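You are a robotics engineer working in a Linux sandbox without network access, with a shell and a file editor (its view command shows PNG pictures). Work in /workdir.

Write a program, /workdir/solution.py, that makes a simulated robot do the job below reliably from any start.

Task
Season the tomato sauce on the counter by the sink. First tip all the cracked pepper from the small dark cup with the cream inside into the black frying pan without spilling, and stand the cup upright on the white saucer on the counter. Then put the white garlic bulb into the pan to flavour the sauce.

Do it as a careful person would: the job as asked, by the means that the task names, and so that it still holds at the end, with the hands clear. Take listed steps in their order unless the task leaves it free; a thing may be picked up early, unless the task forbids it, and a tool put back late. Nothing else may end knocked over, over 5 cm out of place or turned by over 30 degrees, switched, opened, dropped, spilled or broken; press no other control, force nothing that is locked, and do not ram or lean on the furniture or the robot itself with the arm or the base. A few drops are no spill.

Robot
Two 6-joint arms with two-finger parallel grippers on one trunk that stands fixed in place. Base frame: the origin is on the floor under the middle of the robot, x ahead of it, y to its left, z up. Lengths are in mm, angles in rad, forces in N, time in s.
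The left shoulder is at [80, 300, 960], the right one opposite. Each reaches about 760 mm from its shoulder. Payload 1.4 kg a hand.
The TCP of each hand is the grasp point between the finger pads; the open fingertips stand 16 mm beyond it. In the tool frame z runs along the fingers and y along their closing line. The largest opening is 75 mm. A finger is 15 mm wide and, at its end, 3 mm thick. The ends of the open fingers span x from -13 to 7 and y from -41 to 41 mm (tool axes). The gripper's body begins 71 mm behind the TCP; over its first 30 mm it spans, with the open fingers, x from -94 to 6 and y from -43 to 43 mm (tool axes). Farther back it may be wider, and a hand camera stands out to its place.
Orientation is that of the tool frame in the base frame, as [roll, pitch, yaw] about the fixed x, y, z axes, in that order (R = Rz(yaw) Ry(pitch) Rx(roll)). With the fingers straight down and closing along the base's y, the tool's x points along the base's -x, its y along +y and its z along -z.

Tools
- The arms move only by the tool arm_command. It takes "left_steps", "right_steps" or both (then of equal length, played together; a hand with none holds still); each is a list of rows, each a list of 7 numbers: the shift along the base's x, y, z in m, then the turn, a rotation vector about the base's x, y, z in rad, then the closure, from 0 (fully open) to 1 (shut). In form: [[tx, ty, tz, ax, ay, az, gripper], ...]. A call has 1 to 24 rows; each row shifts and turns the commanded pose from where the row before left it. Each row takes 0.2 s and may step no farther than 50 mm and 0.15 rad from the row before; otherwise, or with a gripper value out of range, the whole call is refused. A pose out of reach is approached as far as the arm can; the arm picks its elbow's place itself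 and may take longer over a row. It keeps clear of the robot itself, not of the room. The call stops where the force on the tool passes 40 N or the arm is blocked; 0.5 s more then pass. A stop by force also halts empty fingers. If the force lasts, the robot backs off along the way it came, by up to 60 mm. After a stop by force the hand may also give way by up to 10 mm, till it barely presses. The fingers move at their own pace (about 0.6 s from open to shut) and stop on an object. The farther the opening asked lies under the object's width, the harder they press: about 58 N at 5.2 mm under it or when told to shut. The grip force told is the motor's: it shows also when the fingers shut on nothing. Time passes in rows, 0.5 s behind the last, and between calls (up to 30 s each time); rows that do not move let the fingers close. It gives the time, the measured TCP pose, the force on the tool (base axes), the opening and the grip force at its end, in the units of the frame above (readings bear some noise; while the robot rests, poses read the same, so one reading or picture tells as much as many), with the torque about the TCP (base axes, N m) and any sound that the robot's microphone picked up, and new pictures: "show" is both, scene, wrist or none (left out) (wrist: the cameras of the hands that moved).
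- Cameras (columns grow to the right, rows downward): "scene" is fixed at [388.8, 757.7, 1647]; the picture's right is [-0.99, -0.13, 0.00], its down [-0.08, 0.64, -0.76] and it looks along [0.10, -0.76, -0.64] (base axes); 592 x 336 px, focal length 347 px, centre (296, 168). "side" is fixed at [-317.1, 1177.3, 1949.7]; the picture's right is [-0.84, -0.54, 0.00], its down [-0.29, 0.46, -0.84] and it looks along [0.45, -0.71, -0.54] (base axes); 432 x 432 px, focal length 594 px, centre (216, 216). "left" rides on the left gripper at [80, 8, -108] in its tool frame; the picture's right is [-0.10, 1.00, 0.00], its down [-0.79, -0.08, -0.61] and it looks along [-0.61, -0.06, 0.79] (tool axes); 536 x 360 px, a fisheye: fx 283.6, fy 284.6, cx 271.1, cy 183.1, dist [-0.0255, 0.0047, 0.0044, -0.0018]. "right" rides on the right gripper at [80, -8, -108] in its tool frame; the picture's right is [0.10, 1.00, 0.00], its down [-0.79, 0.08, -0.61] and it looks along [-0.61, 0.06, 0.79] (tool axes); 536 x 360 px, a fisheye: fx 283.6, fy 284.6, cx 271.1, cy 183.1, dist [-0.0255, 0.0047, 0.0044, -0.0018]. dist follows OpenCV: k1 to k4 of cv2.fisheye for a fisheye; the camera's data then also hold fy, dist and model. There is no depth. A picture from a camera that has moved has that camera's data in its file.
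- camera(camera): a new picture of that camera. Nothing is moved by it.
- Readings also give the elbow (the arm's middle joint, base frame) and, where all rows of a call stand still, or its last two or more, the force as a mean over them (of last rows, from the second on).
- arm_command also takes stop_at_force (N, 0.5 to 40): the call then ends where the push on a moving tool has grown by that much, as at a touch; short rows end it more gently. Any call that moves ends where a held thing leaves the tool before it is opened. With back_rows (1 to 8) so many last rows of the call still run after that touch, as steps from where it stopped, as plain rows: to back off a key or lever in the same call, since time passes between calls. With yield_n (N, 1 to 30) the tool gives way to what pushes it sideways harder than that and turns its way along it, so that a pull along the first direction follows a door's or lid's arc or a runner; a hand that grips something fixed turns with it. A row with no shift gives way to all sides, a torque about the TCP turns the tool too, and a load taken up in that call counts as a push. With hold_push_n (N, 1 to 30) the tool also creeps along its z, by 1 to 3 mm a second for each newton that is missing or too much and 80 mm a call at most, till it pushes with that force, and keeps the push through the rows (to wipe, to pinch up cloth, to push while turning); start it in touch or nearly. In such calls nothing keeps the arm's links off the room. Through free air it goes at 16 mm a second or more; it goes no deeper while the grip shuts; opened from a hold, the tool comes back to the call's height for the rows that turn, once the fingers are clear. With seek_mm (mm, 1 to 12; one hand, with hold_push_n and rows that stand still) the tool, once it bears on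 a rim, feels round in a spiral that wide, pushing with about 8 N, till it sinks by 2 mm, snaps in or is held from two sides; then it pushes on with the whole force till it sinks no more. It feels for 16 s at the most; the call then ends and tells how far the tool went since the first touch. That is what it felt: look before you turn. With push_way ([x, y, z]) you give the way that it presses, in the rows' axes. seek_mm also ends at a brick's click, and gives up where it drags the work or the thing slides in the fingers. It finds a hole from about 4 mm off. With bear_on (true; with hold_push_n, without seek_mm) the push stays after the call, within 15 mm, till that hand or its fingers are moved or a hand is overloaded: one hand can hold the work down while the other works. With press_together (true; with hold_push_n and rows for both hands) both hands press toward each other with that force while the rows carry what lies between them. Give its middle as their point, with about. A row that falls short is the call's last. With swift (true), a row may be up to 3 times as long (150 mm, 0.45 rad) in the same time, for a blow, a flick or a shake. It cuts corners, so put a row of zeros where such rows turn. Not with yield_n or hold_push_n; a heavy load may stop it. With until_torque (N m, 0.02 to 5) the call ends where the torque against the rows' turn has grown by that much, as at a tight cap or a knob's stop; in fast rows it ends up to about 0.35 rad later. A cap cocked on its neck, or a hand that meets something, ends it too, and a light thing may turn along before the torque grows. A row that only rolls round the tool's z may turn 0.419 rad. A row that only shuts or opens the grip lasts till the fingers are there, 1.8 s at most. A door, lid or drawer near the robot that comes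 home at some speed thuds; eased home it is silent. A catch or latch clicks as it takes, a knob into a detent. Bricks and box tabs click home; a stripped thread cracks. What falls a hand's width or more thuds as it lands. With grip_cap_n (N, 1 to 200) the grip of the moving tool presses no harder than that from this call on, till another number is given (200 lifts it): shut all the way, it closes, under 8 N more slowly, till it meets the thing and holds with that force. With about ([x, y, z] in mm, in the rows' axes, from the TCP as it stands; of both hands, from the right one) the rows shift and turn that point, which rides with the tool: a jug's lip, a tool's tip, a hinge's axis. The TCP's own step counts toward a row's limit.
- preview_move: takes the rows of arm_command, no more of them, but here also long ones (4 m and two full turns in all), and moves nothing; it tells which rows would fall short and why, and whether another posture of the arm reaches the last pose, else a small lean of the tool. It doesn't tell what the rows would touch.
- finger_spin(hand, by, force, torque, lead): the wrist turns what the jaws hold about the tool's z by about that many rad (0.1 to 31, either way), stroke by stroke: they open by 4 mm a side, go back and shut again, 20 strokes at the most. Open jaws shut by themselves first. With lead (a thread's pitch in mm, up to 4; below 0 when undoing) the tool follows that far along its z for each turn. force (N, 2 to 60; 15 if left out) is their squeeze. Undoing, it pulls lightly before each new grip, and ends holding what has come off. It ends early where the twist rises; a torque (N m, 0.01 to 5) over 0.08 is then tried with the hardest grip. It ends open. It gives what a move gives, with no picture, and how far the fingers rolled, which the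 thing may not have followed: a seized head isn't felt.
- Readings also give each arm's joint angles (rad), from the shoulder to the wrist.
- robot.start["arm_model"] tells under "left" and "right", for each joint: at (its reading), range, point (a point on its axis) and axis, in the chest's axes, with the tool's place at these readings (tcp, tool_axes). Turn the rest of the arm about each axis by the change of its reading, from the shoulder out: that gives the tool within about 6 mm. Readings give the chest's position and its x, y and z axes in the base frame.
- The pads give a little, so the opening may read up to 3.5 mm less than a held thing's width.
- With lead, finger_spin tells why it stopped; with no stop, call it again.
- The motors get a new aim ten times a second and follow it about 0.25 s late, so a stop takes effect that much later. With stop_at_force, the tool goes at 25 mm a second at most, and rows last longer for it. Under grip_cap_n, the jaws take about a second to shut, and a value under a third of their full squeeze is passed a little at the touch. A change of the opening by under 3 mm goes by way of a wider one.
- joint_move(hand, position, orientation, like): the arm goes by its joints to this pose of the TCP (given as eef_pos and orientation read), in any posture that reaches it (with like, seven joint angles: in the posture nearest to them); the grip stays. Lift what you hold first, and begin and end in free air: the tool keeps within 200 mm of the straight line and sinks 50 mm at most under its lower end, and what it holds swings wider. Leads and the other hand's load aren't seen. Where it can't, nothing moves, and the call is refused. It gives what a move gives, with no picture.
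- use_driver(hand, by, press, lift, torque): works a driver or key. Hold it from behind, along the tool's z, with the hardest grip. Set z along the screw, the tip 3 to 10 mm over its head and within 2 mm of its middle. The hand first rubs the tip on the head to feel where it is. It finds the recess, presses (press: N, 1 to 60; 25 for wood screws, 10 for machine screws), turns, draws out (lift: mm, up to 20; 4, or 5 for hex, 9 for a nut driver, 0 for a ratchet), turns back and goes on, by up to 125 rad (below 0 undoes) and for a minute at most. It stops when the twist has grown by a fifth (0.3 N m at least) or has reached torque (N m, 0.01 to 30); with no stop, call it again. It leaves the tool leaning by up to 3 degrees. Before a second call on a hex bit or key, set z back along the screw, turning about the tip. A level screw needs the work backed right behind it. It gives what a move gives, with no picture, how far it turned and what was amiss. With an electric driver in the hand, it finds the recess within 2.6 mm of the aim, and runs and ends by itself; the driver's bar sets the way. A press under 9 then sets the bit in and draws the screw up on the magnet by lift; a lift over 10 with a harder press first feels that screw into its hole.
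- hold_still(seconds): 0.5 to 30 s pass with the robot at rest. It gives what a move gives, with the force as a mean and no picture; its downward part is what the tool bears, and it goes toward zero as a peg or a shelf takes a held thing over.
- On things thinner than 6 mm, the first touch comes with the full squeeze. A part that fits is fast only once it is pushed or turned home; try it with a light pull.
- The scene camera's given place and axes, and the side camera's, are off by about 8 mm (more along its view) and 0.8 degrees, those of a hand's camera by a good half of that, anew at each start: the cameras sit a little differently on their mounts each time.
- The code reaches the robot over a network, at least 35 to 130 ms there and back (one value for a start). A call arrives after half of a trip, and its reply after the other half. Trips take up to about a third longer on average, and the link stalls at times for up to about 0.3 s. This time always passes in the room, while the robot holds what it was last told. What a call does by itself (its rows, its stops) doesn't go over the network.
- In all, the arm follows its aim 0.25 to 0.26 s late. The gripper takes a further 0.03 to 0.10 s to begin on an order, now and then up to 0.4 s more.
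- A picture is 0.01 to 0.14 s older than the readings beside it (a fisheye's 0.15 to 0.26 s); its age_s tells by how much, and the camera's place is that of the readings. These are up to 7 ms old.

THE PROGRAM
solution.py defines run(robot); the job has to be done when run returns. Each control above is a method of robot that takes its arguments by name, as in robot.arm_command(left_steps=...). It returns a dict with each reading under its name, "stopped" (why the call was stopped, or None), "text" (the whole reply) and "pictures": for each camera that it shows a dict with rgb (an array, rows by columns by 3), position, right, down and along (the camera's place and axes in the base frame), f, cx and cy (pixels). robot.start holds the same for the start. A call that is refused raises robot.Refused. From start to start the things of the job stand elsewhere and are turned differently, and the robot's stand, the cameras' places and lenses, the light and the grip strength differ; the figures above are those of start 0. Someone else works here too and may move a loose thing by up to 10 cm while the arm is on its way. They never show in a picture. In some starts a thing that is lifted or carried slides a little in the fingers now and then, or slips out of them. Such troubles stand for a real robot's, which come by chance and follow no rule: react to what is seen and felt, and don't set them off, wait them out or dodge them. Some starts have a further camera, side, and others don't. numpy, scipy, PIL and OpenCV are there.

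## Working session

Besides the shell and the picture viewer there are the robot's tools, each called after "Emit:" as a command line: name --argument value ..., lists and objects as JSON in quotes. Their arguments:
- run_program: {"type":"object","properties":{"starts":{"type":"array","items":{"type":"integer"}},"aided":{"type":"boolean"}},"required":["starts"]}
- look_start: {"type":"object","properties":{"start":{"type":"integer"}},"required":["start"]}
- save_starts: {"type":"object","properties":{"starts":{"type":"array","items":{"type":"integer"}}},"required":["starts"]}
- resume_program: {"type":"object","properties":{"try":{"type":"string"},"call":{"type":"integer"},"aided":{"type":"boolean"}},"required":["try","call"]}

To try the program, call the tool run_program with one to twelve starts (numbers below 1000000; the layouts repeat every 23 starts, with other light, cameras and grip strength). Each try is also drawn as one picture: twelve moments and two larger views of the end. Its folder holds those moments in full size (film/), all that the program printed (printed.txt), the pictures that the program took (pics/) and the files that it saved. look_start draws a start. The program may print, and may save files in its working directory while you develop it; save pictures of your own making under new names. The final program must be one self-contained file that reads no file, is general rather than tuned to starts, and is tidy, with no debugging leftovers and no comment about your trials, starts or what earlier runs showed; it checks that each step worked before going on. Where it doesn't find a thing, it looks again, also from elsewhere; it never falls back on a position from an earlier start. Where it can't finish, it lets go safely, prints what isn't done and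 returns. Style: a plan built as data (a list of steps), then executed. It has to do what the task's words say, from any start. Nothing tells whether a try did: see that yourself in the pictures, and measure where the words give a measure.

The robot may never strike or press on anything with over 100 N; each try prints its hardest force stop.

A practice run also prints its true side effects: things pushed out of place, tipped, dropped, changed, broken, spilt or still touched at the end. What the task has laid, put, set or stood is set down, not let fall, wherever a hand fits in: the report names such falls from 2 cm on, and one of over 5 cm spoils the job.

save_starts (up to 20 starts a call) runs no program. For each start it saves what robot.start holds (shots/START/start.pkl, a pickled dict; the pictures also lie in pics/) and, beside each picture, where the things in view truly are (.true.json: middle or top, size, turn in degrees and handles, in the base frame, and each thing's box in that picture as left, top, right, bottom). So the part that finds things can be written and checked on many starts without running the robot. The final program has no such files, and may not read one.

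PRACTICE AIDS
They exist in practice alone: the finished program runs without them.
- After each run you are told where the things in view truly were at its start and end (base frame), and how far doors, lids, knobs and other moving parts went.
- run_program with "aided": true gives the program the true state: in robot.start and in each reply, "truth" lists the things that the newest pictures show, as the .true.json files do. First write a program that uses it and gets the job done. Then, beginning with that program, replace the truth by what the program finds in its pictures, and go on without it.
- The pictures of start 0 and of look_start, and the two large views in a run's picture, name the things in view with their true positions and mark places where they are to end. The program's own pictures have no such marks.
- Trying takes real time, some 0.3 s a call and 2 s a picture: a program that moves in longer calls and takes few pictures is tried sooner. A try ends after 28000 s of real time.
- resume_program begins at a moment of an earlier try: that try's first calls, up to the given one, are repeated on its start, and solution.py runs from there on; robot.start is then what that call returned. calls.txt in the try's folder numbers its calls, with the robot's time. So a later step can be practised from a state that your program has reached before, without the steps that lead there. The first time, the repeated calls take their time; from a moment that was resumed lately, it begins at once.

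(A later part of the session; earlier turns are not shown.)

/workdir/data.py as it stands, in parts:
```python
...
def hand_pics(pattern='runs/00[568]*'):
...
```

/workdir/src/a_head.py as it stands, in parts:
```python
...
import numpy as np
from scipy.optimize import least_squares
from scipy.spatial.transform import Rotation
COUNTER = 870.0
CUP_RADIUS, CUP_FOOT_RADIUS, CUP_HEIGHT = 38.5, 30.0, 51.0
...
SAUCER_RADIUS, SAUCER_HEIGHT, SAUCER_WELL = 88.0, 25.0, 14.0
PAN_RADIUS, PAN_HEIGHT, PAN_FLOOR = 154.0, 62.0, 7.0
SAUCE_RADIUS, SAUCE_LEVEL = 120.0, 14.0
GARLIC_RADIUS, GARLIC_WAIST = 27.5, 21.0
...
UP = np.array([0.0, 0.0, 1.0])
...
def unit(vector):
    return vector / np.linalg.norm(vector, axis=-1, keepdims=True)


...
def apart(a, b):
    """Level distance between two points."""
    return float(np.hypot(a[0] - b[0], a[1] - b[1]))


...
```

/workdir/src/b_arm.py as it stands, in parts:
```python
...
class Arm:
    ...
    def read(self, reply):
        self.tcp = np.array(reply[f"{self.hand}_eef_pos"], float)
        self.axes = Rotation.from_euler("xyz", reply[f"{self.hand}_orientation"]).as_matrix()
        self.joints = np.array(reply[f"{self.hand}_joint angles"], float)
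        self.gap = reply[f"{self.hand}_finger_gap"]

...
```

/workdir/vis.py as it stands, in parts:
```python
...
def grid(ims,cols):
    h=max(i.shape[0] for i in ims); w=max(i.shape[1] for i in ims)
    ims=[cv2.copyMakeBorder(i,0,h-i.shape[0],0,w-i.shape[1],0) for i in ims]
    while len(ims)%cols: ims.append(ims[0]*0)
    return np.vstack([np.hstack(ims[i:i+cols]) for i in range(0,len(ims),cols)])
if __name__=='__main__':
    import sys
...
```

View /workdir/v/a.png

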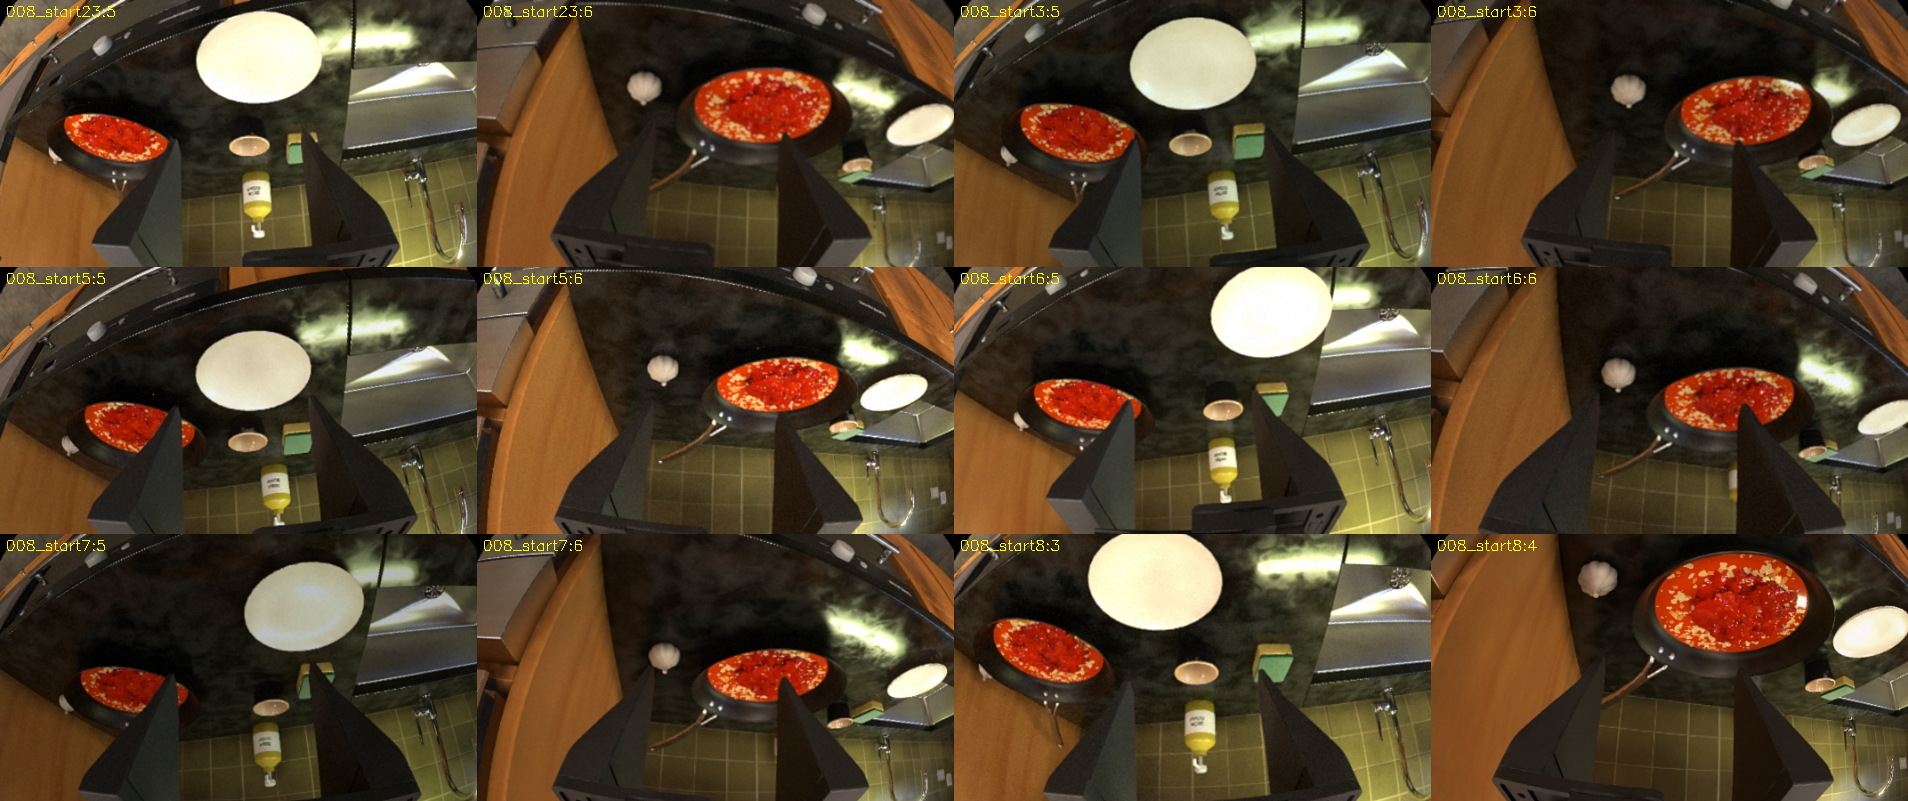

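```bash
cd /workdir && sed -i 's/^from scipy.optimize import least_squares/from scipy.ndimage import map_coordinates\nfrom scipy.optimize import least_squares/' src/a_head.py && cat > src/c_see.py <<'E'
# ---------------------------------------------------------------- seeing

# A tint is the least red value and the ranges of green and blue as shares of red.
WHITE = (110, (0.86, 1.12), (0.62, 1.15))
CREAM = (60, (0.64, 0.91), (0.35, 0.72))
IVORY = (75, (0.72, 1.02), (0.53, 1.0))
TOMATO = (60, (0.0, 0.85), (0.0, 0.55))
GREEN = (35, (1.14, 3.0), (0.6, 1.15))
WOOD = (65, (0.48, 0.7), (0.1, 0.37))

WORK_AREA = (240.0, 900.0), (-520.0, 520.0)


class View:
    """A hand camera's picture, less the parts that the given convex solids hide."""

    def __init__(self, picture, solids):
        self.picture = picture
        self.eye = np.array(picture["position"], float)
        self.frame = np.array([picture["right"], picture["down"], picture["along"]], float)
        self.rgb = cv2.GaussianBlur(np.asarray(picture["rgb"], np.float32), (0, 0), 0.8)
        hidden = np.zeros(self.rgb.shape[:2], np.uint8)
        for solid in solids:
            cv2.fillConvexPoly(hidden, cv2.convexHull(self.project(solid).astype(np.int32)), 1)
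        self.clear = 1 - cv2.dilate(hidden, np.ones((21, 21), np.uint8))

    def project(self, points):
        lens = self.picture
        x, y, z = np.moveaxis((points - self.eye) @ self.frame.T, -1, 0)
        aside = np.hypot(x, y) + 1e-9
        angle = np.arctan2(aside, z)
        scale = angle * np.polyval([*lens["dist"][::-1], 1.0], angle ** 2) / aside
        return np.stack([lens["cx"] + lens["f"] * x * scale, lens["cy"] + lens["fy"] * y * scale], -1)

    def tinted(self, tint):
        least, greens, blues = tint
        red, green, blue = np.moveaxis(self.rgb, -1, 0)
        return ((red > least) & (green >= greens[0] * red) & (green <= greens[1] * red)
                & (blue >= blues[0] * red) & (blue <= blues[1] * red)).astype(np.uint8)


def sample(image, pixels, order=0):
    return map_coordinates(image, [pixels[..., 1], pixels[..., 0]], order=order)


def circle(count):
    angles = np.linspace(0.0, 2 * np.pi, count, endpoint=False)
    return np.stack([np.cos(angles), np.sin(angles), 0 * angles], -1)


def cup_outline(centre, eye, ring):
    return centre + CUP_RADIUS * ring


def saucer_outline(centre, eye, ring):
    return centre + SAUCER_RADIUS * ring


def sauce_outline(centre, eye, ring):
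    """The edge of the sauce, and the pan's rim where that hides it."""
    rim = centre + (PAN_HEIGHT - SAUCE_LEVEL) * UP
    sight = centre + SAUCE_RADIUS * ring - eye
    spoke = eye + sight * (rim - eye)[..., 2:] / sight[..., 2:] - rim
    return rim + spoke * np.minimum(1.0, (PAN_RADIUS - 3.0) / np.linalg.norm(spoke, axis=-1, keepdims=True))


def garlic_outline(centre, eye, ring):
    """The silhouette of a flattened ball."""
    sight = unit(centre - eye)
    across = unit(np.cross(sight, UP) + 1e-9)
    tall = np.sqrt(GARLIC_WAIST ** 2 + (GARLIC_RADIUS ** 2 - GARLIC_WAIST ** 2) * sight[..., 2:] ** 2)
    return centre + GARLIC_RADIUS * ring[:, :1] * across + tall * ring[:, 1:2] * np.cross(across, sight)


# Across the outline, going outward, the mix of red, green and blue in `shade` drops by `step` or more.
Looks = namedtuple("Looks", "outline radius height tint shade step")
LOOKS = {
    "cup": Looks(cup_outline, CUP_RADIUS, CUP_HEIGHT, CREAM, (1.0, -0.85, 0.0), 6.0),
    "saucer": Looks(saucer_outline, SAUCER_RADIUS, SAUCER_HEIGHT, WHITE, (0.5, 0.0, 0.5), 35.0),
    "pan": Looks(sauce_outline, SAUCE_RADIUS, SAUCE_LEVEL, TOMATO, (1.0, 0.0, 0.0), 30.0),
    "garlic": Looks(garlic_outline, GARLIC_RADIUS, GARLIC_WAIST, IVORY, (0.0, 0.0, 1.0), 20.0),
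}


def candidates(view, looks, count=4):
    """The centres at which the outline has the right tint just inside it and another just outside."""
    tinted, ring, pitch = view.tinted(looks.tint), circle(20), looks.radius / 9.0
    xs, ys = np.meshgrid(*(np.arange(*span, pitch) for span in WORK_AREA))
    centres = np.stack([xs, ys, np.full_like(xs, COUNTER + looks.height)], -1).reshape(-1, 1, 3)
    centres = centres[sample(tinted, view.project(centres + 0.7 * looks.radius * circle(5))).sum(1) >= 1]
    centres = np.concatenate([view.eye + scale * (centres - view.eye) for scale in (0.85, 0.92, 1.0, 1.08, 1.17)])
    edge = view.project(looks.outline(centres, view.eye, ring))
    spokes = edge - edge.mean(1, keepdims=True)
    shown = sample(view.clear, edge + 0.16 * spokes) & sample(view.clear, edge - 0.14 * spokes)
    fitting = shown & sample(tinted, edge - 0.14 * spokes) & (1 - sample(tinted, edge + 0.16 * spokes))
    scores, centres = fitting.sum(1) / (shown.sum(1) + 3.0), centres[:, 0]
    for _ in range(count):
        if not (scores > 0.42).any():
            return
        best = centres[scores.argmax()]
        near = unit(centres - view.eye) @ unit(best - view.eye) > np.cos(looks.radius / np.linalg.norm(best - view.eye))
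        yield centres[near & (scores > scores.max() - 0.03)].mean(0)
        scores[near] = 0.0


def find_edges(view, shade, pixels, span):
    """Along each normal of a closed curve: the normal, where `shade` drops most, by how much, and if that shows."""
    along = unit(np.roll(pixels, -1, 0) - np.roll(pixels, 1, 0))
    normals = along[:, ::-1] * [1.0, -1.0]
    normals *= np.sign((normals * (pixels - pixels.mean(0))).sum())
    offsets = np.arange(-span, span + 0.1, 0.25)
    line = pixels[:, None] + offsets[:, None] * normals[:, None]
    drops = sample(shade, line - 1.5 * normals[:, None], 1) - sample(shade, line + 1.5 * normals[:, None], 1)
    drops *= sample(view.clear, line + 2.5 * normals[:, None])
    shown = (sample(view.clear, pixels + 3.0 * normals) & sample(view.clear, pixels - 3.0 * normals)) > 0
    return normals, line[np.arange(len(line)), drops.argmax(1)], drops.max(1), shown


def fit_outline(view, looks, centre):
    """Move `centre` until the outline lies on edges; also gives the share of the outline that does."""
    def drawn(at):
        return view.project(looks.outline(at, view.eye, ring))

    def misfit(at):
        return np.r_[((drawn(at) - edges) * normals).sum(1) * sharp, (at[2] - COUNTER - looks.height) / 25.0]

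    ring, shade = circle(60), view.rgb @ np.array(looks.shade, np.float32)
    size = np.ptp(drawn(centre), axis=0).min() / 2
    slack = 0.8 + 0.02 * size
    for span in (2.0 + 0.22 * size, 2.0 + 0.1 * size, 2.0 + 0.05 * size):
        normals, edges, drops, shown = find_edges(view, shade, drawn(centre), span)
        sharp = shown & (drops > looks.step)
        centre = least_squares(misfit, centre, loss="cauchy", f_scale=slack, max_nfev=20).x
    pixels = drawn(centre)
    inside = sample(view.tinted(looks.tint), pixels - 0.25 * (pixels - pixels.mean(0))) > 0
    return centre, (sharp & inside & (np.abs(misfit(centre)[:-1]) < 2 * slack)).sum() / (shown.sum() + 6.0)


def find(view, name):
    """Where the thing is, judged by its direction and size in the picture; None if it is not seen."""
    looks = LOOKS[name]
    best, best_share = None, 0.5
    for start in candidates(view, looks):
        centre, share = fit_outline(view, looks, start)
        astray = abs(centre[2] - COUNTER - looks.height) > 20.0 + 0.11 * np.linalg.norm(centre - view.eye)
        if share > best_share and not astray:
            best, best_share = centre, share
    return best


def finger_solids(gap):
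    """Corners of the two fingers in the tool frame."""
    corners = np.array([(x, gap / 2 + y, z) for z, xs, thick in ((16, (-13, 7), 3), (-28, (-32, 7), 14), (-71, (-94, 7), 23))
                        for x in xs for y in (0, thick)], float)
    return [corners, corners * [1, -1, 1]]


E
cat > ev.py <<'E'
import sys,time,numpy as np,cv2
exec(open('src/a_head.py').read()+open('src/c_see.py').read())
from data import *
from vis import grid
np.set_printoptions(precision=1,suppress=True,linewidth=200)
WANT={'surveyl0':'cup saucer pan','surveyr0':'garlic pan','pick_cupl0':'cup','pourl0':'pan','stand_cupl0':'saucer','stand_cupl1':'saucer','stand_cupl2':'cup saucer','stand_cupl3':'cup saucer','stand_cupl4':'cup saucer',
 'pick_garlicr0':'garlic pan','pick_garlicr1':'garlic','add_garlicr0':'pan','pick_garlicr5':'garlic pan','add_garlicr3':'garlic pan'}
def view(d): return View(d['pic'],[d['tcp']+s@d['axes'].T for s in finger_solids(d['gap'])])
if __name__=='__main__':
  R={}; t=time.time(); n=0; ims=[]
  for d in hand_pics('runs/00[68]*'):
    if d['kind'] not in WANT: continue
    v=view(d)
    for name in WANT[d['kind']].split():
        L=LOOKS[name]; F=[fit_outline(v,L,c) for c in candidates(v,L)]; n+=1
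        good=[f for f in F if apart(f[0],d['P'][name])<45]; bad=[f for f in F if apart(f[0],d['P'][name])>=45]
        g=max(good,key=lambda f:f[1]) if good else None
        if g: R.setdefault((d['kind'],name),[]).append(np.r_[g[0]-d['P'][name],100*g[1]])
        if not g or g[1]<0.55 or any(f[1]>0.4 for f in bad):
            print(d['id'],d['kind'],name,[((f[0]-d['P'][name]).round(),round(f[1],2)) for f in F])
            im=d['pic']['rgb'][...,::-1].copy(); im[v.clear==0,0]+=60
            for f in F:
                for u in v.project(L.outline(f[0],v.eye,circle(40))): cv2.circle(im,tuple(u.round().astype(int)),1,(0,255,0),-1)
            cv2.putText(im,d['id']+name,(5,16),0,0.5,(0,255,255),1); ims.append(cv2.resize(im[:280],None,fx=.89,fy=.89))
  for k,v in R.items(): v=np.array(v); print(k,len(v),'mean',v.mean(0),'sd',v.std(0),'min',v.min(0),'max',v.max(0))
  print((time.time()-t)/n)
  if ims: cv2.imwrite('v/a.png',grid(ims[:16],4))
E
python ev.py
```

```text
006_start1:5 surveyl0 cup [(array([-16.,   5., -36.]), np.float64(0.91)), (array([-328., -492.,    9.]), np.float64(0.43)), (array([-379.,  -60.,  -18.]), np.float64(0.2)), (array([-449.,  -99.,  123.]), np.float64(0.16))]
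006_start1:5 surveyl0 saucer [(array([-18.,  -3., -32.]), np.float64(0.91)), (array([316.,  35.,  10.]), np.float64(0.62)), (array([-141.,  174.,   38.]), np.float64(0.33)), (array([  3., 274., -72.]), np.float64(0.33))]
006_start1:6 surveyr0 garlic [(array([-4., -3., 12.]), np.float64(0.86)), (array([264., 562.,  -1.]), np.float64(0.47)), (array([-303.,  184.,    0.]), np.float64(0.0)), (array([-324.,  191.,    0.]), np.float64(0.0))]
006_start1:6 surveyr0 pan [(array([-13., -16.,  24.]), np.float64(0.8)), (array([-441., -101.,  199.]), np.float64(0.38)), (array([204., 269.,  -1.]), np.float64(0.46))]
006_start1:19 pourl0 pan [(array([ 269., -147.,    0.]), np.float64(0.0)), (array([-19.,  -8., -11.]), np.float64(0.39)), (array([-213.,  244.,   -1.]), np.float64(0.08)), (array([-156.,  163.,   59.]), np.float64(0.35))]
006_start1:29 stand_cupl1 saucer [(array([-18., -10., -10.]), np.float64(0.54)), (array([-85., 191.,  -9.]), np.float64(0.32)), (array([-104.,   10.,    0.]), np.float64(0.14)), (array([ 368., -129.,  -19.]), np.float64(0.07))]
006_start1:38 stand_cupl2 saucer [(array([-43., 239., -31.]), np.float64(0.32)), (array([-22., -12., -11.]), np.float64(0.52)), (array([ 26., -56.,  88.]), np.float64(0.13)), (array([-51., 122., -15.]), np.float64(0.04))]
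006_start1:40 stand_cupl3 saucer [(array([298.,  41.,  32.]), np.float64(0.5)), (array([-103.,   76.,   49.]), np.float64(0.11)), (array([-27.,  -8.,  -8.]), np.float64(0.37)), (array([-65., 165.,  60.]), np.float64(0.3))]
006_start1:42 stand_cupl4 cup [(array([-16.,   0., -17.]), np.float64(0.86)), (array([-177., -559.,   -0.]), np.float64(0.48)), (array([-159.,  -38.,  158.]), np.float64(0.0)), (array([-279., -343.,   -5.]), np.float64(0.1))]
006_start1:44 pick_garlicr0 garlic [(array([-6., -3., 13.]), np.float64(0.86)), (array([-326.,  185.,   -0.]), np.float64(0.0)), (array([-307.,  166.,    0.]), np.float64(0.0)), (array([276., 152., -11.]), np.float64(0.5))]
006_start1:44 pick_garlicr0 pan [(array([ -7., -12.,  18.]), np.float64(0.78)), (array([-441.,  -99.,  199.]), np.float64(0.35)), (array([216., 270.,  -3.]), np.float64(0.44))]
006_start1:46 pick_garlicr1 garlic [(array([-7., -5.,  4.]), np.float64(0.85)), (array([-135.,  -74.,  124.]), np.float64(0.19)), (array([-96., 513.,   7.]), np.float64(0.5)), (array([253., 172.,  11.]), np.float64(0.33))]
006_start1:73 pick_garlicr5 garlic [(array([-8.,  3.,  7.]), np.float64(0.85)), (array([-182.,   44.,   -0.]), np.float64(0.23)), (array([ 91., 438., -42.]), np.float64(0.67)), (array([-86., 261.,  15.]), np.float64(0.5))]
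006_start1:91 add_garlicr3 garlic [(array([-8.,  2.,  8.]), np.float64(0.83)), (array([-178.,   46.,  -11.]), np.float64(0.21)), (array([-75., 288.,  10.]), np.float64(0.55)), (array([158., 572., -68.]), np.float64(0.7))]
006_start10:4 surveyr0 garlic [(array([9., 3., 4.]), np.float64(0.89)), (array([319., 752., -77.]), np.float64(0.68)), (array([-210.,  189.,  117.]), np.float64(0.17)), (array([166., 611.,   2.]), np.float64(0.67))]
006_start10:17 pourl0 pan [(array([ 17., -61., -47.]), np.float64(0.3)), (array([  85., -287.,   21.]), np.float64(0.06)), (array([ 237., -297.,   -0.]), np.float64(0.0)), (array([ -0., 227.,  72.]), np.float64(0.07))]
006_start10:27 stand_cupl1 saucer [(array([-94.,  65.,  19.]), np.float64(0.2)), (array([505., -35., -48.]), np.float64(0.32))]
006_start10:36 stand_cupl2 saucer [(array([-20.,  15., -13.]), np.float64(0.47))]
006_start10:38 stand_cupl3 saucer [(array([-113.,   88.,  103.]), np.float64(0.1)), (array([-12.,  20.,   4.]), np.float64(0.4)), (array([-101.,   48.,   31.]), np.float64(0.2)), (array([143., 318.,  -7.]), np.float64(0.23))]
006_start10:40 stand_cupl4 saucer [(array([458.,  24., -39.]), np.float64(0.58)), (array([-74., 181.,  14.]), np.float64(0.15)), (array([-21.,  17., -10.]), np.float64(0.46)), (array([-15., 285.,  50.]), np.float64(0.29))]
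006_start10:42 pick_garlicr0 garlic [(array([8., 3., 5.]), np.float64(0.91)), (array([ 29., 482.,  -7.]), np.float64(0.29)), (array([-196.,  270.,    0.]), np.float64(0.0)), (array([  2., 526.,  17.]), np.float64(0.52))]
006_start10:44 pick_garlicr1 garlic [(array([ 6., -5.,  2.]), np.float64(0.86)), (array([-96., 443.,   6.]), np.float64(0.74)), (array([-157.,  -26.,   95.]), np.float64(0.2)), (array([  5., 796., -11.]), np.float64(0.55))]
006_start10:87 add_garlicr3 garlic [(array([5., 4., 2.]), np.float64(0.86)), (array([-162.,  -53.,  109.]), np.float64(0.14)), (array([ 10., 334., -33.]), np.float64(0.61)), (array([341., 355., -13.]), np.float64(0.0))]
006_start2:6 surveyr0 pan [(array([ 1., -5., 19.]), np.float64(0.84)), (array([197., 300.,  11.]), np.float64(0.59)), (array([ 296., -209.,   13.]), np.float64(0.24)), (array([-383.,  -39.,  214.]), np.float64(0.33))]
006_start2:19 pourl0 pan [(array([ 219., -169.,    0.]), np.float64(0.0)), (array([-182., -275.,   20.]), np.float64(0.25)), (array([ 9., 16., -8.]), np.float64(0.52)), (array([ 588., -144.,    0.]), np.float64(0.0))]
006_start2:29 stand_cupl1 saucer [(array([ 12.,  10., -16.]), np.float64(0.28)), (array([-110.,  140.,    5.]), np.float64(0.0)), (array([-133.,  162.,    1.]), np.float64(0.0))]
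006_start2:39 stand_cupl2 saucer [(array([-160.,  131.,   65.]), np.float64(0.12)), (array([ 14.,  11., -14.]), np.float64(0.47)), (array([773., -89., -85.]), np.float64(0.61))]
006_start2:41 stand_cupl3 saucer [(array([ 5., 11., -5.]), np.float64(0.49)), (array([-58., 105.,  61.]), np.float64(0.17)), (array([138., 291.,  -7.]), np.float64(0.35))]
006_start2:43 stand_cupl4 cup [(array([ -2.,  11., -13.]), np.float64(0.91)), (array([ 424.,  132., -152.]), np.float64(0.74)), (array([505.,  19., -13.]), np.float64(0.0)), (array([ 509., -420.,  -13.]), np.float64(0.0))]
006_start2:43 stand_cupl4 saucer [(array([446., -62.,  -1.]), np.float64(0.65)), (array([ -0.,  15., -13.]), np.float64(0.64)), (array([456., -66.,  -6.]), np.float64(0.59)), (array([-256.,  143.,  206.]), np.float64(0.13))]
006_start2:45 pick_garlicr0 garlic [(array([2., 4., 5.]), np.float64(0.91)), (array([-260.,  271.,   -0.]), np.float64(0.0)), (array([-78., 344.,  86.]), np.float64(0.5)), (array([ 83., 611., -16.]), np.float64(0.44))]
006_start2:45 pick_garlicr0 pan [(array([ 8., -2., 13.]), np.float64(0.7)), (array([ 317., -208.,    4.]), np.float64(0.28)), (array([-382.,  -36.,  212.]), np.float64(0.33)), (array([292., 325.,  -0.]), np.float64(0.42))]
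006_start2:47 pick_garlicr1 garlic [(array([ 2., -4., -1.]), np.float64(0.86)), (array([-153.,  -41.,  111.]), np.float64(0.29)), (array([-86., 467.,   5.]), np.float64(0.82)), (array([-125.,  373.,    2.]), np.float64(0.0))]
006_start2:74 pick_garlicr5 garlic [(array([ 0.,  5., -1.]), np.float64(0.86)), (array([-172.,   -2.,   74.]), np.float64(0.25)), (array([-31., 244.,   4.]), np.float64(0.62)), (array([-127.,  262.,   -1.]), np.float64(0.5))]
006_start2:95 add_garlicr3 garlic [(array([15., -1.,  7.]), np.float64(0.85)), (array([-107.,  137.,   64.]), np.float64(0.55)), (array([-293.,   93.,  -13.]), np.float64(0.0)), (array([ 74., 424., -31.]), np.float64(0.44))]
006_start2:95 add_garlicr3 pan [(array([-1., -8., 15.]), np.float64(0.61)), (array([280., 376.,   2.]), np.float64(0.17)), (array([ 328., -205.,    1.]), np.float64(0.18)), (array([-395.,  -47.,  203.]), np.float64(0.5))]
006_start4:40 stand_cupl2 saucer [(array([-1.,  6., -2.]), np.float64(0.53)), (array([-146.,  136.,   44.]), np.float64(0.42))]
006_start4:42 stand_cupl3 saucer [(array([-5.,  1.,  1.]), np.float64(0.55)), (array([139., 232., -22.]), np.float64(0.2)), (array([-97.,  62.,  18.]), np.float64(0.2)), (array([-111.,   -5.,   14.]), np.float64(0.16))]
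006_start4:77 pick_garlicr5 garlic [(array([0., 8., 5.]), np.float64(0.82)), (array([-86., 536., -11.]), np.float64(0.0)), (array([ -2., 116., -32.]), np.float64(0.3)), (array([-68., 272.,  27.]), np.float64(0.52))]
006_start4:94 add_garlicr3 pan [(array([-37.,  12.,  31.]), np.float64(0.34))]
008_start0:5 surveyl0 cup [(array([-19.,  11.,  -8.]), np.float64(0.91)), (array([-194., -777.,    1.]), np.float64(0.0)), (array([-26., 120.,  -0.]), np.float64(0.53)), (array([-369.,  -23.,   25.]), np.float64(0.15))]
008_start0:6 surveyr0 garlic [(array([-2., 11., -1.]), np.float64(0.86)), (array([-70., 440., -34.]), np.float64(0.52)), (array([236., 642., -45.]), np.float64(0.76)), (array([-205.,  -88.,   63.]), np.float64(0.39))]
008_start0:6 surveyr0 pan [(array([-15.,   5.,   4.]), np.float64(0.9)), (array([-420.,   -4.,  165.]), np.float64(0.44))]
008_start0:34 stand_cupl2 saucer [(array([-9.,  5.,  1.]), np.float64(0.65)), (array([ 439., -157.,   -1.]), np.float64(0.48)), (array([ 51., 221.,   0.]), np.float64(0.31)), (array([-210.,   -8.,  164.]), np.float64(0.09))]
008_start1:5 surveyl0 cup [(array([-19.,   5., -34.]), np.float64(0.91)), (array([-461.,  -11.,  178.]), np.float64(0.05)), (array([-330., -484.,    9.]), np.float64(0.43)), (array([-230.,  129.,  155.]), np.float64(0.16))]
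008_start1:5 surveyl0 saucer [(array([-18.,  -3., -32.]), np.float64(0.91)), (array([328.,  34.,   6.]), np.float64(0.59)), (array([-194.,  136.,   87.]), np.float64(0.08)), (array([-58., 249., -18.]), np.float64(0.36))]
008_start1:6 surveyr0 garlic [(array([-5., -2., 12.]), np.float64(0.88)), (array([469., 198., -64.]), np.float64(0.45)), (array([-325.,  208.,   -0.]), np.float64(0.0)), (array([141., 438.,  52.]), np.float64(0.41))]
008_start1:15 pourl0 pan [(array([-4.,  6.,  9.]), np.float64(0.44)), (array([-116.,  145.,   24.]), np.float64(0.31))]
008_start1:24 stand_cupl1 saucer [(array([-18., -10., -10.]), np.float64(0.53)), (array([-125.,    7.,   17.]), np.float64(0.18)), (array([ 362., -131.,  -16.]), np.float64(0.07)), (array([-162.,   97.,   51.]), np.float64(0.0))]
008_start1:34 stand_cupl2 saucer [(array([-17.,  -6.,  -4.]), np.float64(0.6)), (array([-114.,   61.,   58.]), np.float64(0.21)), (array([203.,  59.,  80.]), np.float64(0.55))]
008_start10:4 surveyr0 garlic [(array([6., 4., 8.]), np.float64(0.91)), (array([249., 663., -19.]), np.float64(0.7)), (array([193., 642.,  -4.]), np.float64(0.58)), (array([ 41., 475., 110.]), np.float64(0.18))]
008_start10:13 pourl0 pan [(array([ 19., -73., -52.]), np.float64(0.25)), (array([ 324., -331.,    0.]), np.float64(0.0))]
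008_start10:20 stand_cupl0 saucer [(array([-18.,  30., -13.]), np.float64(0.85)), (array([145., -47.,  66.]), np.float64(0.26)), (array([ 638.,  764., -450.]), np.float64(0.82))]
008_start10:22 stand_cupl1 saucer [(array([-90.,  73.,  21.]), np.float64(0.19)), (array([ 641., -431.,  -64.]), np.float64(0.1)), (array([408., -59., -28.]), np.float64(0.47))]
008_start2:5 surveyl0 cup [(array([ -9.,   3., -11.]), np.float64(0.91)), (array([ 467.,   86., -253.]), np.float64(0.84)), (array([-363.,   41.,  104.]), np.float64(0.18)), (array([-373.,  -84.,  119.]), np.float64(0.0))]
008_start2:6 surveyr0 garlic [(array([3., 5., 7.]), np.float64(0.88)), (array([-258.,  330.,    0.]), np.float64(0.0)), (array([-149., -113.,   31.]), np.float64(0.4)), (array([207., 613.,   2.]), np.float64(0.44))]
008_start2:24 stand_cupl1 saucer [(array([-89.,  52.,  10.]), np.float64(0.27)), (array([-156.,  116.,   53.]), np.float64(0.05)), (array([132.,  32.,  54.]), np.float64(0.03)), (array([-188.,  173.,   10.]), np.float64(0.29))]
008_start23:5 surveyl0 cup [(array([ -6.,   4., -23.]), np.float64(0.91)), (array([-231., -645.,    0.]), np.float64(0.09)), (array([ 427.,   94., -292.]), np.float64(0.84)), (array([-315., -457.,    0.]), np.float64(0.45))]
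008_start23:6 surveyr0 garlic [(array([-3.,  9., -1.]), np.float64(0.86)), (array([216., 613., -31.]), np.float64(0.74)), (array([-62., 454., -42.]), np.float64(0.58)), (array([-178., -114.,   35.]), np.float64(0.36))]
008_start23:6 surveyr0 pan [(array([-15.,   2.,   5.]), np.float64(0.9)), (array([-415.,    3.,  160.]), np.float64(0.5)), (array([ 266., -180.,    1.]), np.float64(0.17))]
008_start23:24 stand_cupl1 saucer [(array([148., -22.,  14.]), np.float64(0.0)), (array([418., -84.,  -3.]), np.float64(0.03)), (array([-174.,   69.,   73.]), np.float64(0.0)), (array([ -5., 226., -29.]), np.float64(0.12))]
008_start3:6 surveyr0 garlic [(array([ 7.,  8., -1.]), np.float64(0.86)), (array([240., 581., -47.]), np.float64(0.76)), (array([-124.,  317.,   80.]), np.float64(0.62)), (array([-177.,  333.,   83.]), np.float64(0.61))]
008_start3:22 stand_cupl0 saucer [(array([ -3.,   4., -15.]), np.float64(0.85)), (array([381., -87.,   2.]), np.float64(0.52)), (array([-61., 171.,   8.]), np.float64(0.36)), (array([-144.,  110.,   -1.]), np.float64(0.0))]
008_start3:24 stand_cupl1 saucer [(array([-108.,   43.,   24.]), np.float64(0.23)), (array([191.,  26.,  46.]), np.float64(0.38)), (array([ 16., 270., -50.]), np.float64(0.06))]
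008_start3:35 stand_cupl2 cup [(array([-2.,  2., -5.]), np.float64(0.85)), (array([-176.,    4.,  134.]), np.float64(0.33)), (array([ 374.,   97., -195.]), np.float64(0.7))]
008_start3:35 stand_cupl2 saucer [(array([-4.,  1., -6.]), np.float64(0.67)), (array([ 949.,  -97., -208.]), np.float64(0.65)), (array([-49., 155.,  60.]), np.float64(0.28)), (array([-91.,  68.,  39.]), np.float64(0.13))]
008_start4:6 surveyr0 garlic [(array([10.,  7., 18.]), np.float64(0.85)), (array([-343.,  334.,  -58.]), np.float64(0.1)), (array([-132.,  313.,   24.]), np.float64(0.18)), (array([-297., -101.,   89.]), np.float64(0.46))]
008_start4:26 stand_cupl0 saucer [(array([-2.,  5.,  2.]), np.float64(0.86)), (array([108., 322., -87.]), np.float64(0.4))]
008_start4:38 stand_cupl2 cup [(array([-6., -2.,  5.]), np.float64(0.75)), (array([447., -21., -25.]), np.float64(0.53)), (array([ 411., -386.,  -14.]), np.float64(0.0)), (array([-51.,  45., 117.]), np.float64(0.0))]
008_start46:6 surveyr0 garlic [(array([10., 10., -5.]), np.float64(0.88)), (array([251., 674., -49.]), np.float64(0.48)), (array([-68., 370., -32.]), np.float64(0.77)), (array([-34., 506., -80.]), np.float64(0.71))]
008_start46:15 pourl0 pan [(array([-15.,  19.,   2.]), np.float64(0.47))]
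008_start46:24 stand_cupl1 saucer [(array([ -8.,  -3., -10.]), np.float64(0.33)), (array([  5., 238., -38.]), np.float64(0.24)), (array([-165.,   85.,   42.]), np.float64(0.25))]
008_start46:32 stand_cupl2 cup [(array([-4.,  1., -3.]), np.float64(0.31)), (array([-57.,  96.,  96.]), np.float64(0.11)), (array([-161.,  -57.,    8.]), np.float64(0.13)), (array([-178., -215.,  -15.]), np.float64(0.19))]
008_start46:32 stand_cupl2 saucer [(array([-13.,   3.,   1.]), np.float64(0.65)), (array([ 417., -152.,    4.]), np.float64(0.46)), (array([-171.,   51.,  148.]), np.float64(0.12))]
008_start5:5 surveyl0 cup [(array([-21.,  -2.,  31.]), np.float64(0.91)), (array([-351., -404.,   12.]), np.float64(0.26)), (array([-411., -289.,    5.]), np.float64(0.0)), (array([ 339.,   75., -167.]), np.float64(0.85))]
008_start5:5 surveyl0 pan [(array([-68.,  88.,  76.]), np.float64(0.51)), (array([-346.,  310.,   17.]), np.float64(0.0)), (array([-162., -407.,    7.]), np.float64(0.42))]
008_start5:6 surveyr0 garlic [(array([ 2., -7., -9.]), np.float64(0.89)), (array([-19., 360., 112.]), np.float64(0.2)), (array([255., 164., -39.]), np.float64(0.47)), (array([-180.,  252.,   29.]), np.float64(0.24))]
008_start5:6 surveyr0 pan [(array([ -4., -10., -11.]), np.float64(0.9)), (array([-452.,  -71.,  164.]), np.float64(0.44))]
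008_start5:36 stand_cupl2 saucer [(array([ 3., -5.,  4.]), np.float64(0.68)), (array([  376., -1453.,  -286.]), np.float64(0.68)), (array([-39.,  86.,  -1.]), np.float64(0.22))]
008_start6:5 surveyl0 saucer [(array([ -3.,  -3., -24.]), np.float64(0.88)), (array([ 400., -109.,   15.]), np.float64(0.4)), (array([-34., 139.,  24.]), np.float64(0.38))]
008_start6:6 surveyr0 garlic [(array([-6., -6., 19.]), np.float64(0.9)), (array([258., 134.,  18.]), np.float64(0.29)), (array([282., 642.,   6.]), np.float64(0.61)), (array([ 95., 487.,  73.]), np.float64(0.3))]
008_start6:6 surveyr0 pan [(array([-26., -23.,  39.]), np.float64(0.49)), (array([-409.,   69.,   99.]), np.float64(0.14))]
008_start6:25 stand_cupl1 saucer [(array([  8.,  -6., -18.]), np.float64(0.4))]
008_start7:5 surveyl0 pan [(array([-57.,  42.,  39.]), np.float64(0.69))]
008_start7:6 surveyr0 garlic [(array([15., -4., 15.]), np.float64(0.87)), (array([-262., -138.,   55.]), np.float64(0.48)), (array([308., 604.,   0.]), np.float64(0.0)), (array([-109.,  439.,   58.]), np.float64(0.65))]
008_start8:3 surveyl0 cup [(array([-11.,  -6.,  -2.]), np.float64(0.91)), (array([ 309., -625.,    0.]), np.float64(0.0)), (array([-14., 124.,  -5.]), np.float64(0.51)), (array([277., 321.,   0.]), np.float64(0.06))]
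008_start8:4 surveyr0 garlic [(array([-10.,  -0.,  -2.]), np.float64(0.74)), (array([180., 581., -13.]), np.float64(0.47)), (array([ -92., -251.,   -0.]), np.float64(0.0)), (array([315., 311.,   0.]), np.float64(0.0))]
008_start8:13 pourl0 pan [(array([  38., -134.,  -67.]), np.float64(0.17)), (array([328., 283.,   0.]), np.float64(0.0)), (array([-153., -317.,   -2.]), np.float64(0.0))]
008_start8:22 stand_cupl1 saucer [(array([ 8.,  4., -6.]), np.float64(0.49))]
008_start8:31 stand_cupl2 cup [(array([ 1., -2.,  1.]), np.float64(0.83)), (array([ 397., -141.,  -20.]), np.float64(0.45)), (array([ 158., -260.,  -14.]), np.float64(0.0)), (array([ 229., -405.,  -32.]), np.float64(0.06))]
('surveyl0', 'cup') 16 mean [-16.8   1.3  -9.3  90.4] sd [ 7.   9.1 18.   1. ] min [-29.8 -12.8 -36.   87.9] max [-6.1 16.9 31.1 90.9]
('surveyl0', 'saucer') 16 mean [ -8.3   2.7 -11.8  88.2] sd [ 8.4  8.  12.6  2. ] min [-24.   -7.9 -32.1  85.5] max [ 1.5 17.1 15.6 90.9]
('surveyl0', 'pan') 14 mean [-12.9  -2.2 -24.4  78.6] sd [14.7 12.8 24.1  9.5] min [-39.1 -25.6 -64.6  61.1] max [ 5.6 18.2 10.5 90.9]
('surveyr0', 'garlic') 16 mean [ 2.4  2.9  6.4 86.4] sd [6.7 5.6 8.8 4.3] min [-9.6 -7.1 -9.2 74.2] max [15.2 10.5 19.8 90.9]
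('surveyr0', 'pan') 16 mean [-8.4 -6.8 15.8 77.3] sd [ 8.9  8.1 12.3 14.9] min [-26.2 -23.1 -10.8  49.1] max [ 8.2  4.7 39.  90.9]
('pick_cupl0', 'cup') 16 mean [-4.   3.5 -5.8 84.7] sd [6.4 3.8 8.3 5.1] min [-12.8  -3.2 -16.1  74.2] max [ 7.4 12.7 13.3 90.9]
('pourl0', 'pan') 13 mean [-4.7  9.  -0.7 61.6] sd [ 7.8  8.3  7.1 14.4] min [-18.8  -8.2 -12.6  39.2] max [ 9.2 22.5 11.5 87.2]
('stand_cupl0', 'saucer') 16 mean [-8.6  7.5 -7.2 82.1] sd [ 9.6 11.8 10.   5. ] min [-26.4  -7.6 -22.   70. ] max [ 5.4 30.4  9.4 87.5]
('stand_cupl1', 'saucer') 11 mean [-3.1  0.2 -6.6 53.1] sd [ 9.6  6.4  7.1 13.7] min [-18.  -10.3 -18.3  28.1] max [11.7 10.4  6.5 71.2]
('stand_cupl2', 'cup') 16 mean [-2.9  0.7 -4.1 78. ] sd [ 4.4  5.2  7.7 12.7] min [-11.8  -7.2 -16.   31.4] max [ 6.8 13.8  9.5 87.9]
('stand_cupl2', 'saucer') 16 mean [-5.5  2.3 -4.5 63.3] sd [9.1 8.  6.4 8.6] min [-22.1 -11.6 -15.9  46.8] max [13.7 19.3  4.  75.5]
('stand_cupl3', 'cup') 4 mean [-5.8  3.3 -1.7 82.9] sd [7.1 7.3 5.1 5.6] min [-16.3  -5.3  -9.1  73.4] max [ 3.7 14.4  4.1 87.7]
('stand_cupl3', 'saucer') 4 mean [-9.5  5.9 -1.9 44.9] sd [11.6 10.4  4.6  7.3] min [-26.7  -7.9  -7.7  36.6] max [ 5.4 19.7  3.7 54.8]
('stand_cupl4', 'cup') 4 mean [-10.1   4.7  -8.4  87.8] sd [ 5.1  7.3 10.6  2.5] min [-16.   -4.7 -17.   84.8] max [-2.1 12.8  9.8 90.9]
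('stand_cupl4', 'saucer') 4 mean [-10.9   6.6  -9.6  61.2] sd [8.6 9.5 8.6 8.9] min [-21.5  -3.3 -19.1  46.3] max [-0.4 17.2  4.3 69.7]
('pick_garlicr0', 'garlic') 4 mean [ 2.1  2.6 10.4 86.3] sd [4.9 3.3 5.6 5.7] min [-5.7 -2.9  5.  76.9] max [ 7.7  6.  18.5 90.9]
('pick_garlicr0', 'pan') 4 mean [ 3.9 -3.6 13.7 74.7] sd [6.7 4.8 3.  9.9] min [ -6.8 -11.9   9.3  61.7] max [11.2  0.3 17.6 88.5]
('pick_garlicr1', 'garlic') 4 mean [ 1.3 -4.3  2.5 86. ] sd [5.  0.9 2.3 0.7] min [-7.1 -5.3 -1.2 84.8] max [ 6.2 -3.   4.7 86.4]
('add_garlicr0', 'pan') 4 mean [ 5.3  6.6  5.8 68.6] sd [6.5 3.1 3.6 5.4] min [-5.2  1.5  0.5 60.7] max [12.1  9.4  9.4 75.9]
('pick_garlicr5', 'garlic') 4 mean [-0.2  5.3  2.9 83.7] sd [5.5 1.6 3.3 2. ] min [-8.4  3.3 -1.3 81.8] max [ 6.9  7.6  7.1 86.4]
('pick_garlicr5', 'pan') 4 mean [ 0.9  0.9  9.9 71.1] sd [7.4 9.1 7.5 9.8] min [ -6.6 -14.3   3.7  55.1] max [10.4  8.8 22.2 80.4]
('add_garlicr3', 'garlic') 4 mean [ 3.8  3.1  5.9 80.4] sd [8.3 3.4 2.3 8. ] min [-8.4 -1.4  2.  66.7] max [15.1  8.1  8.1 86.4]
('add_garlicr3', 'pan') 4 mean [-8.7  2.2 15.3 61.2] sd [17.7  7.4 10.  16.8] min [-37.2  -8.5   4.6  34. ] max [10.7 11.5 31.3 78.3]
0.16207780369690486
```

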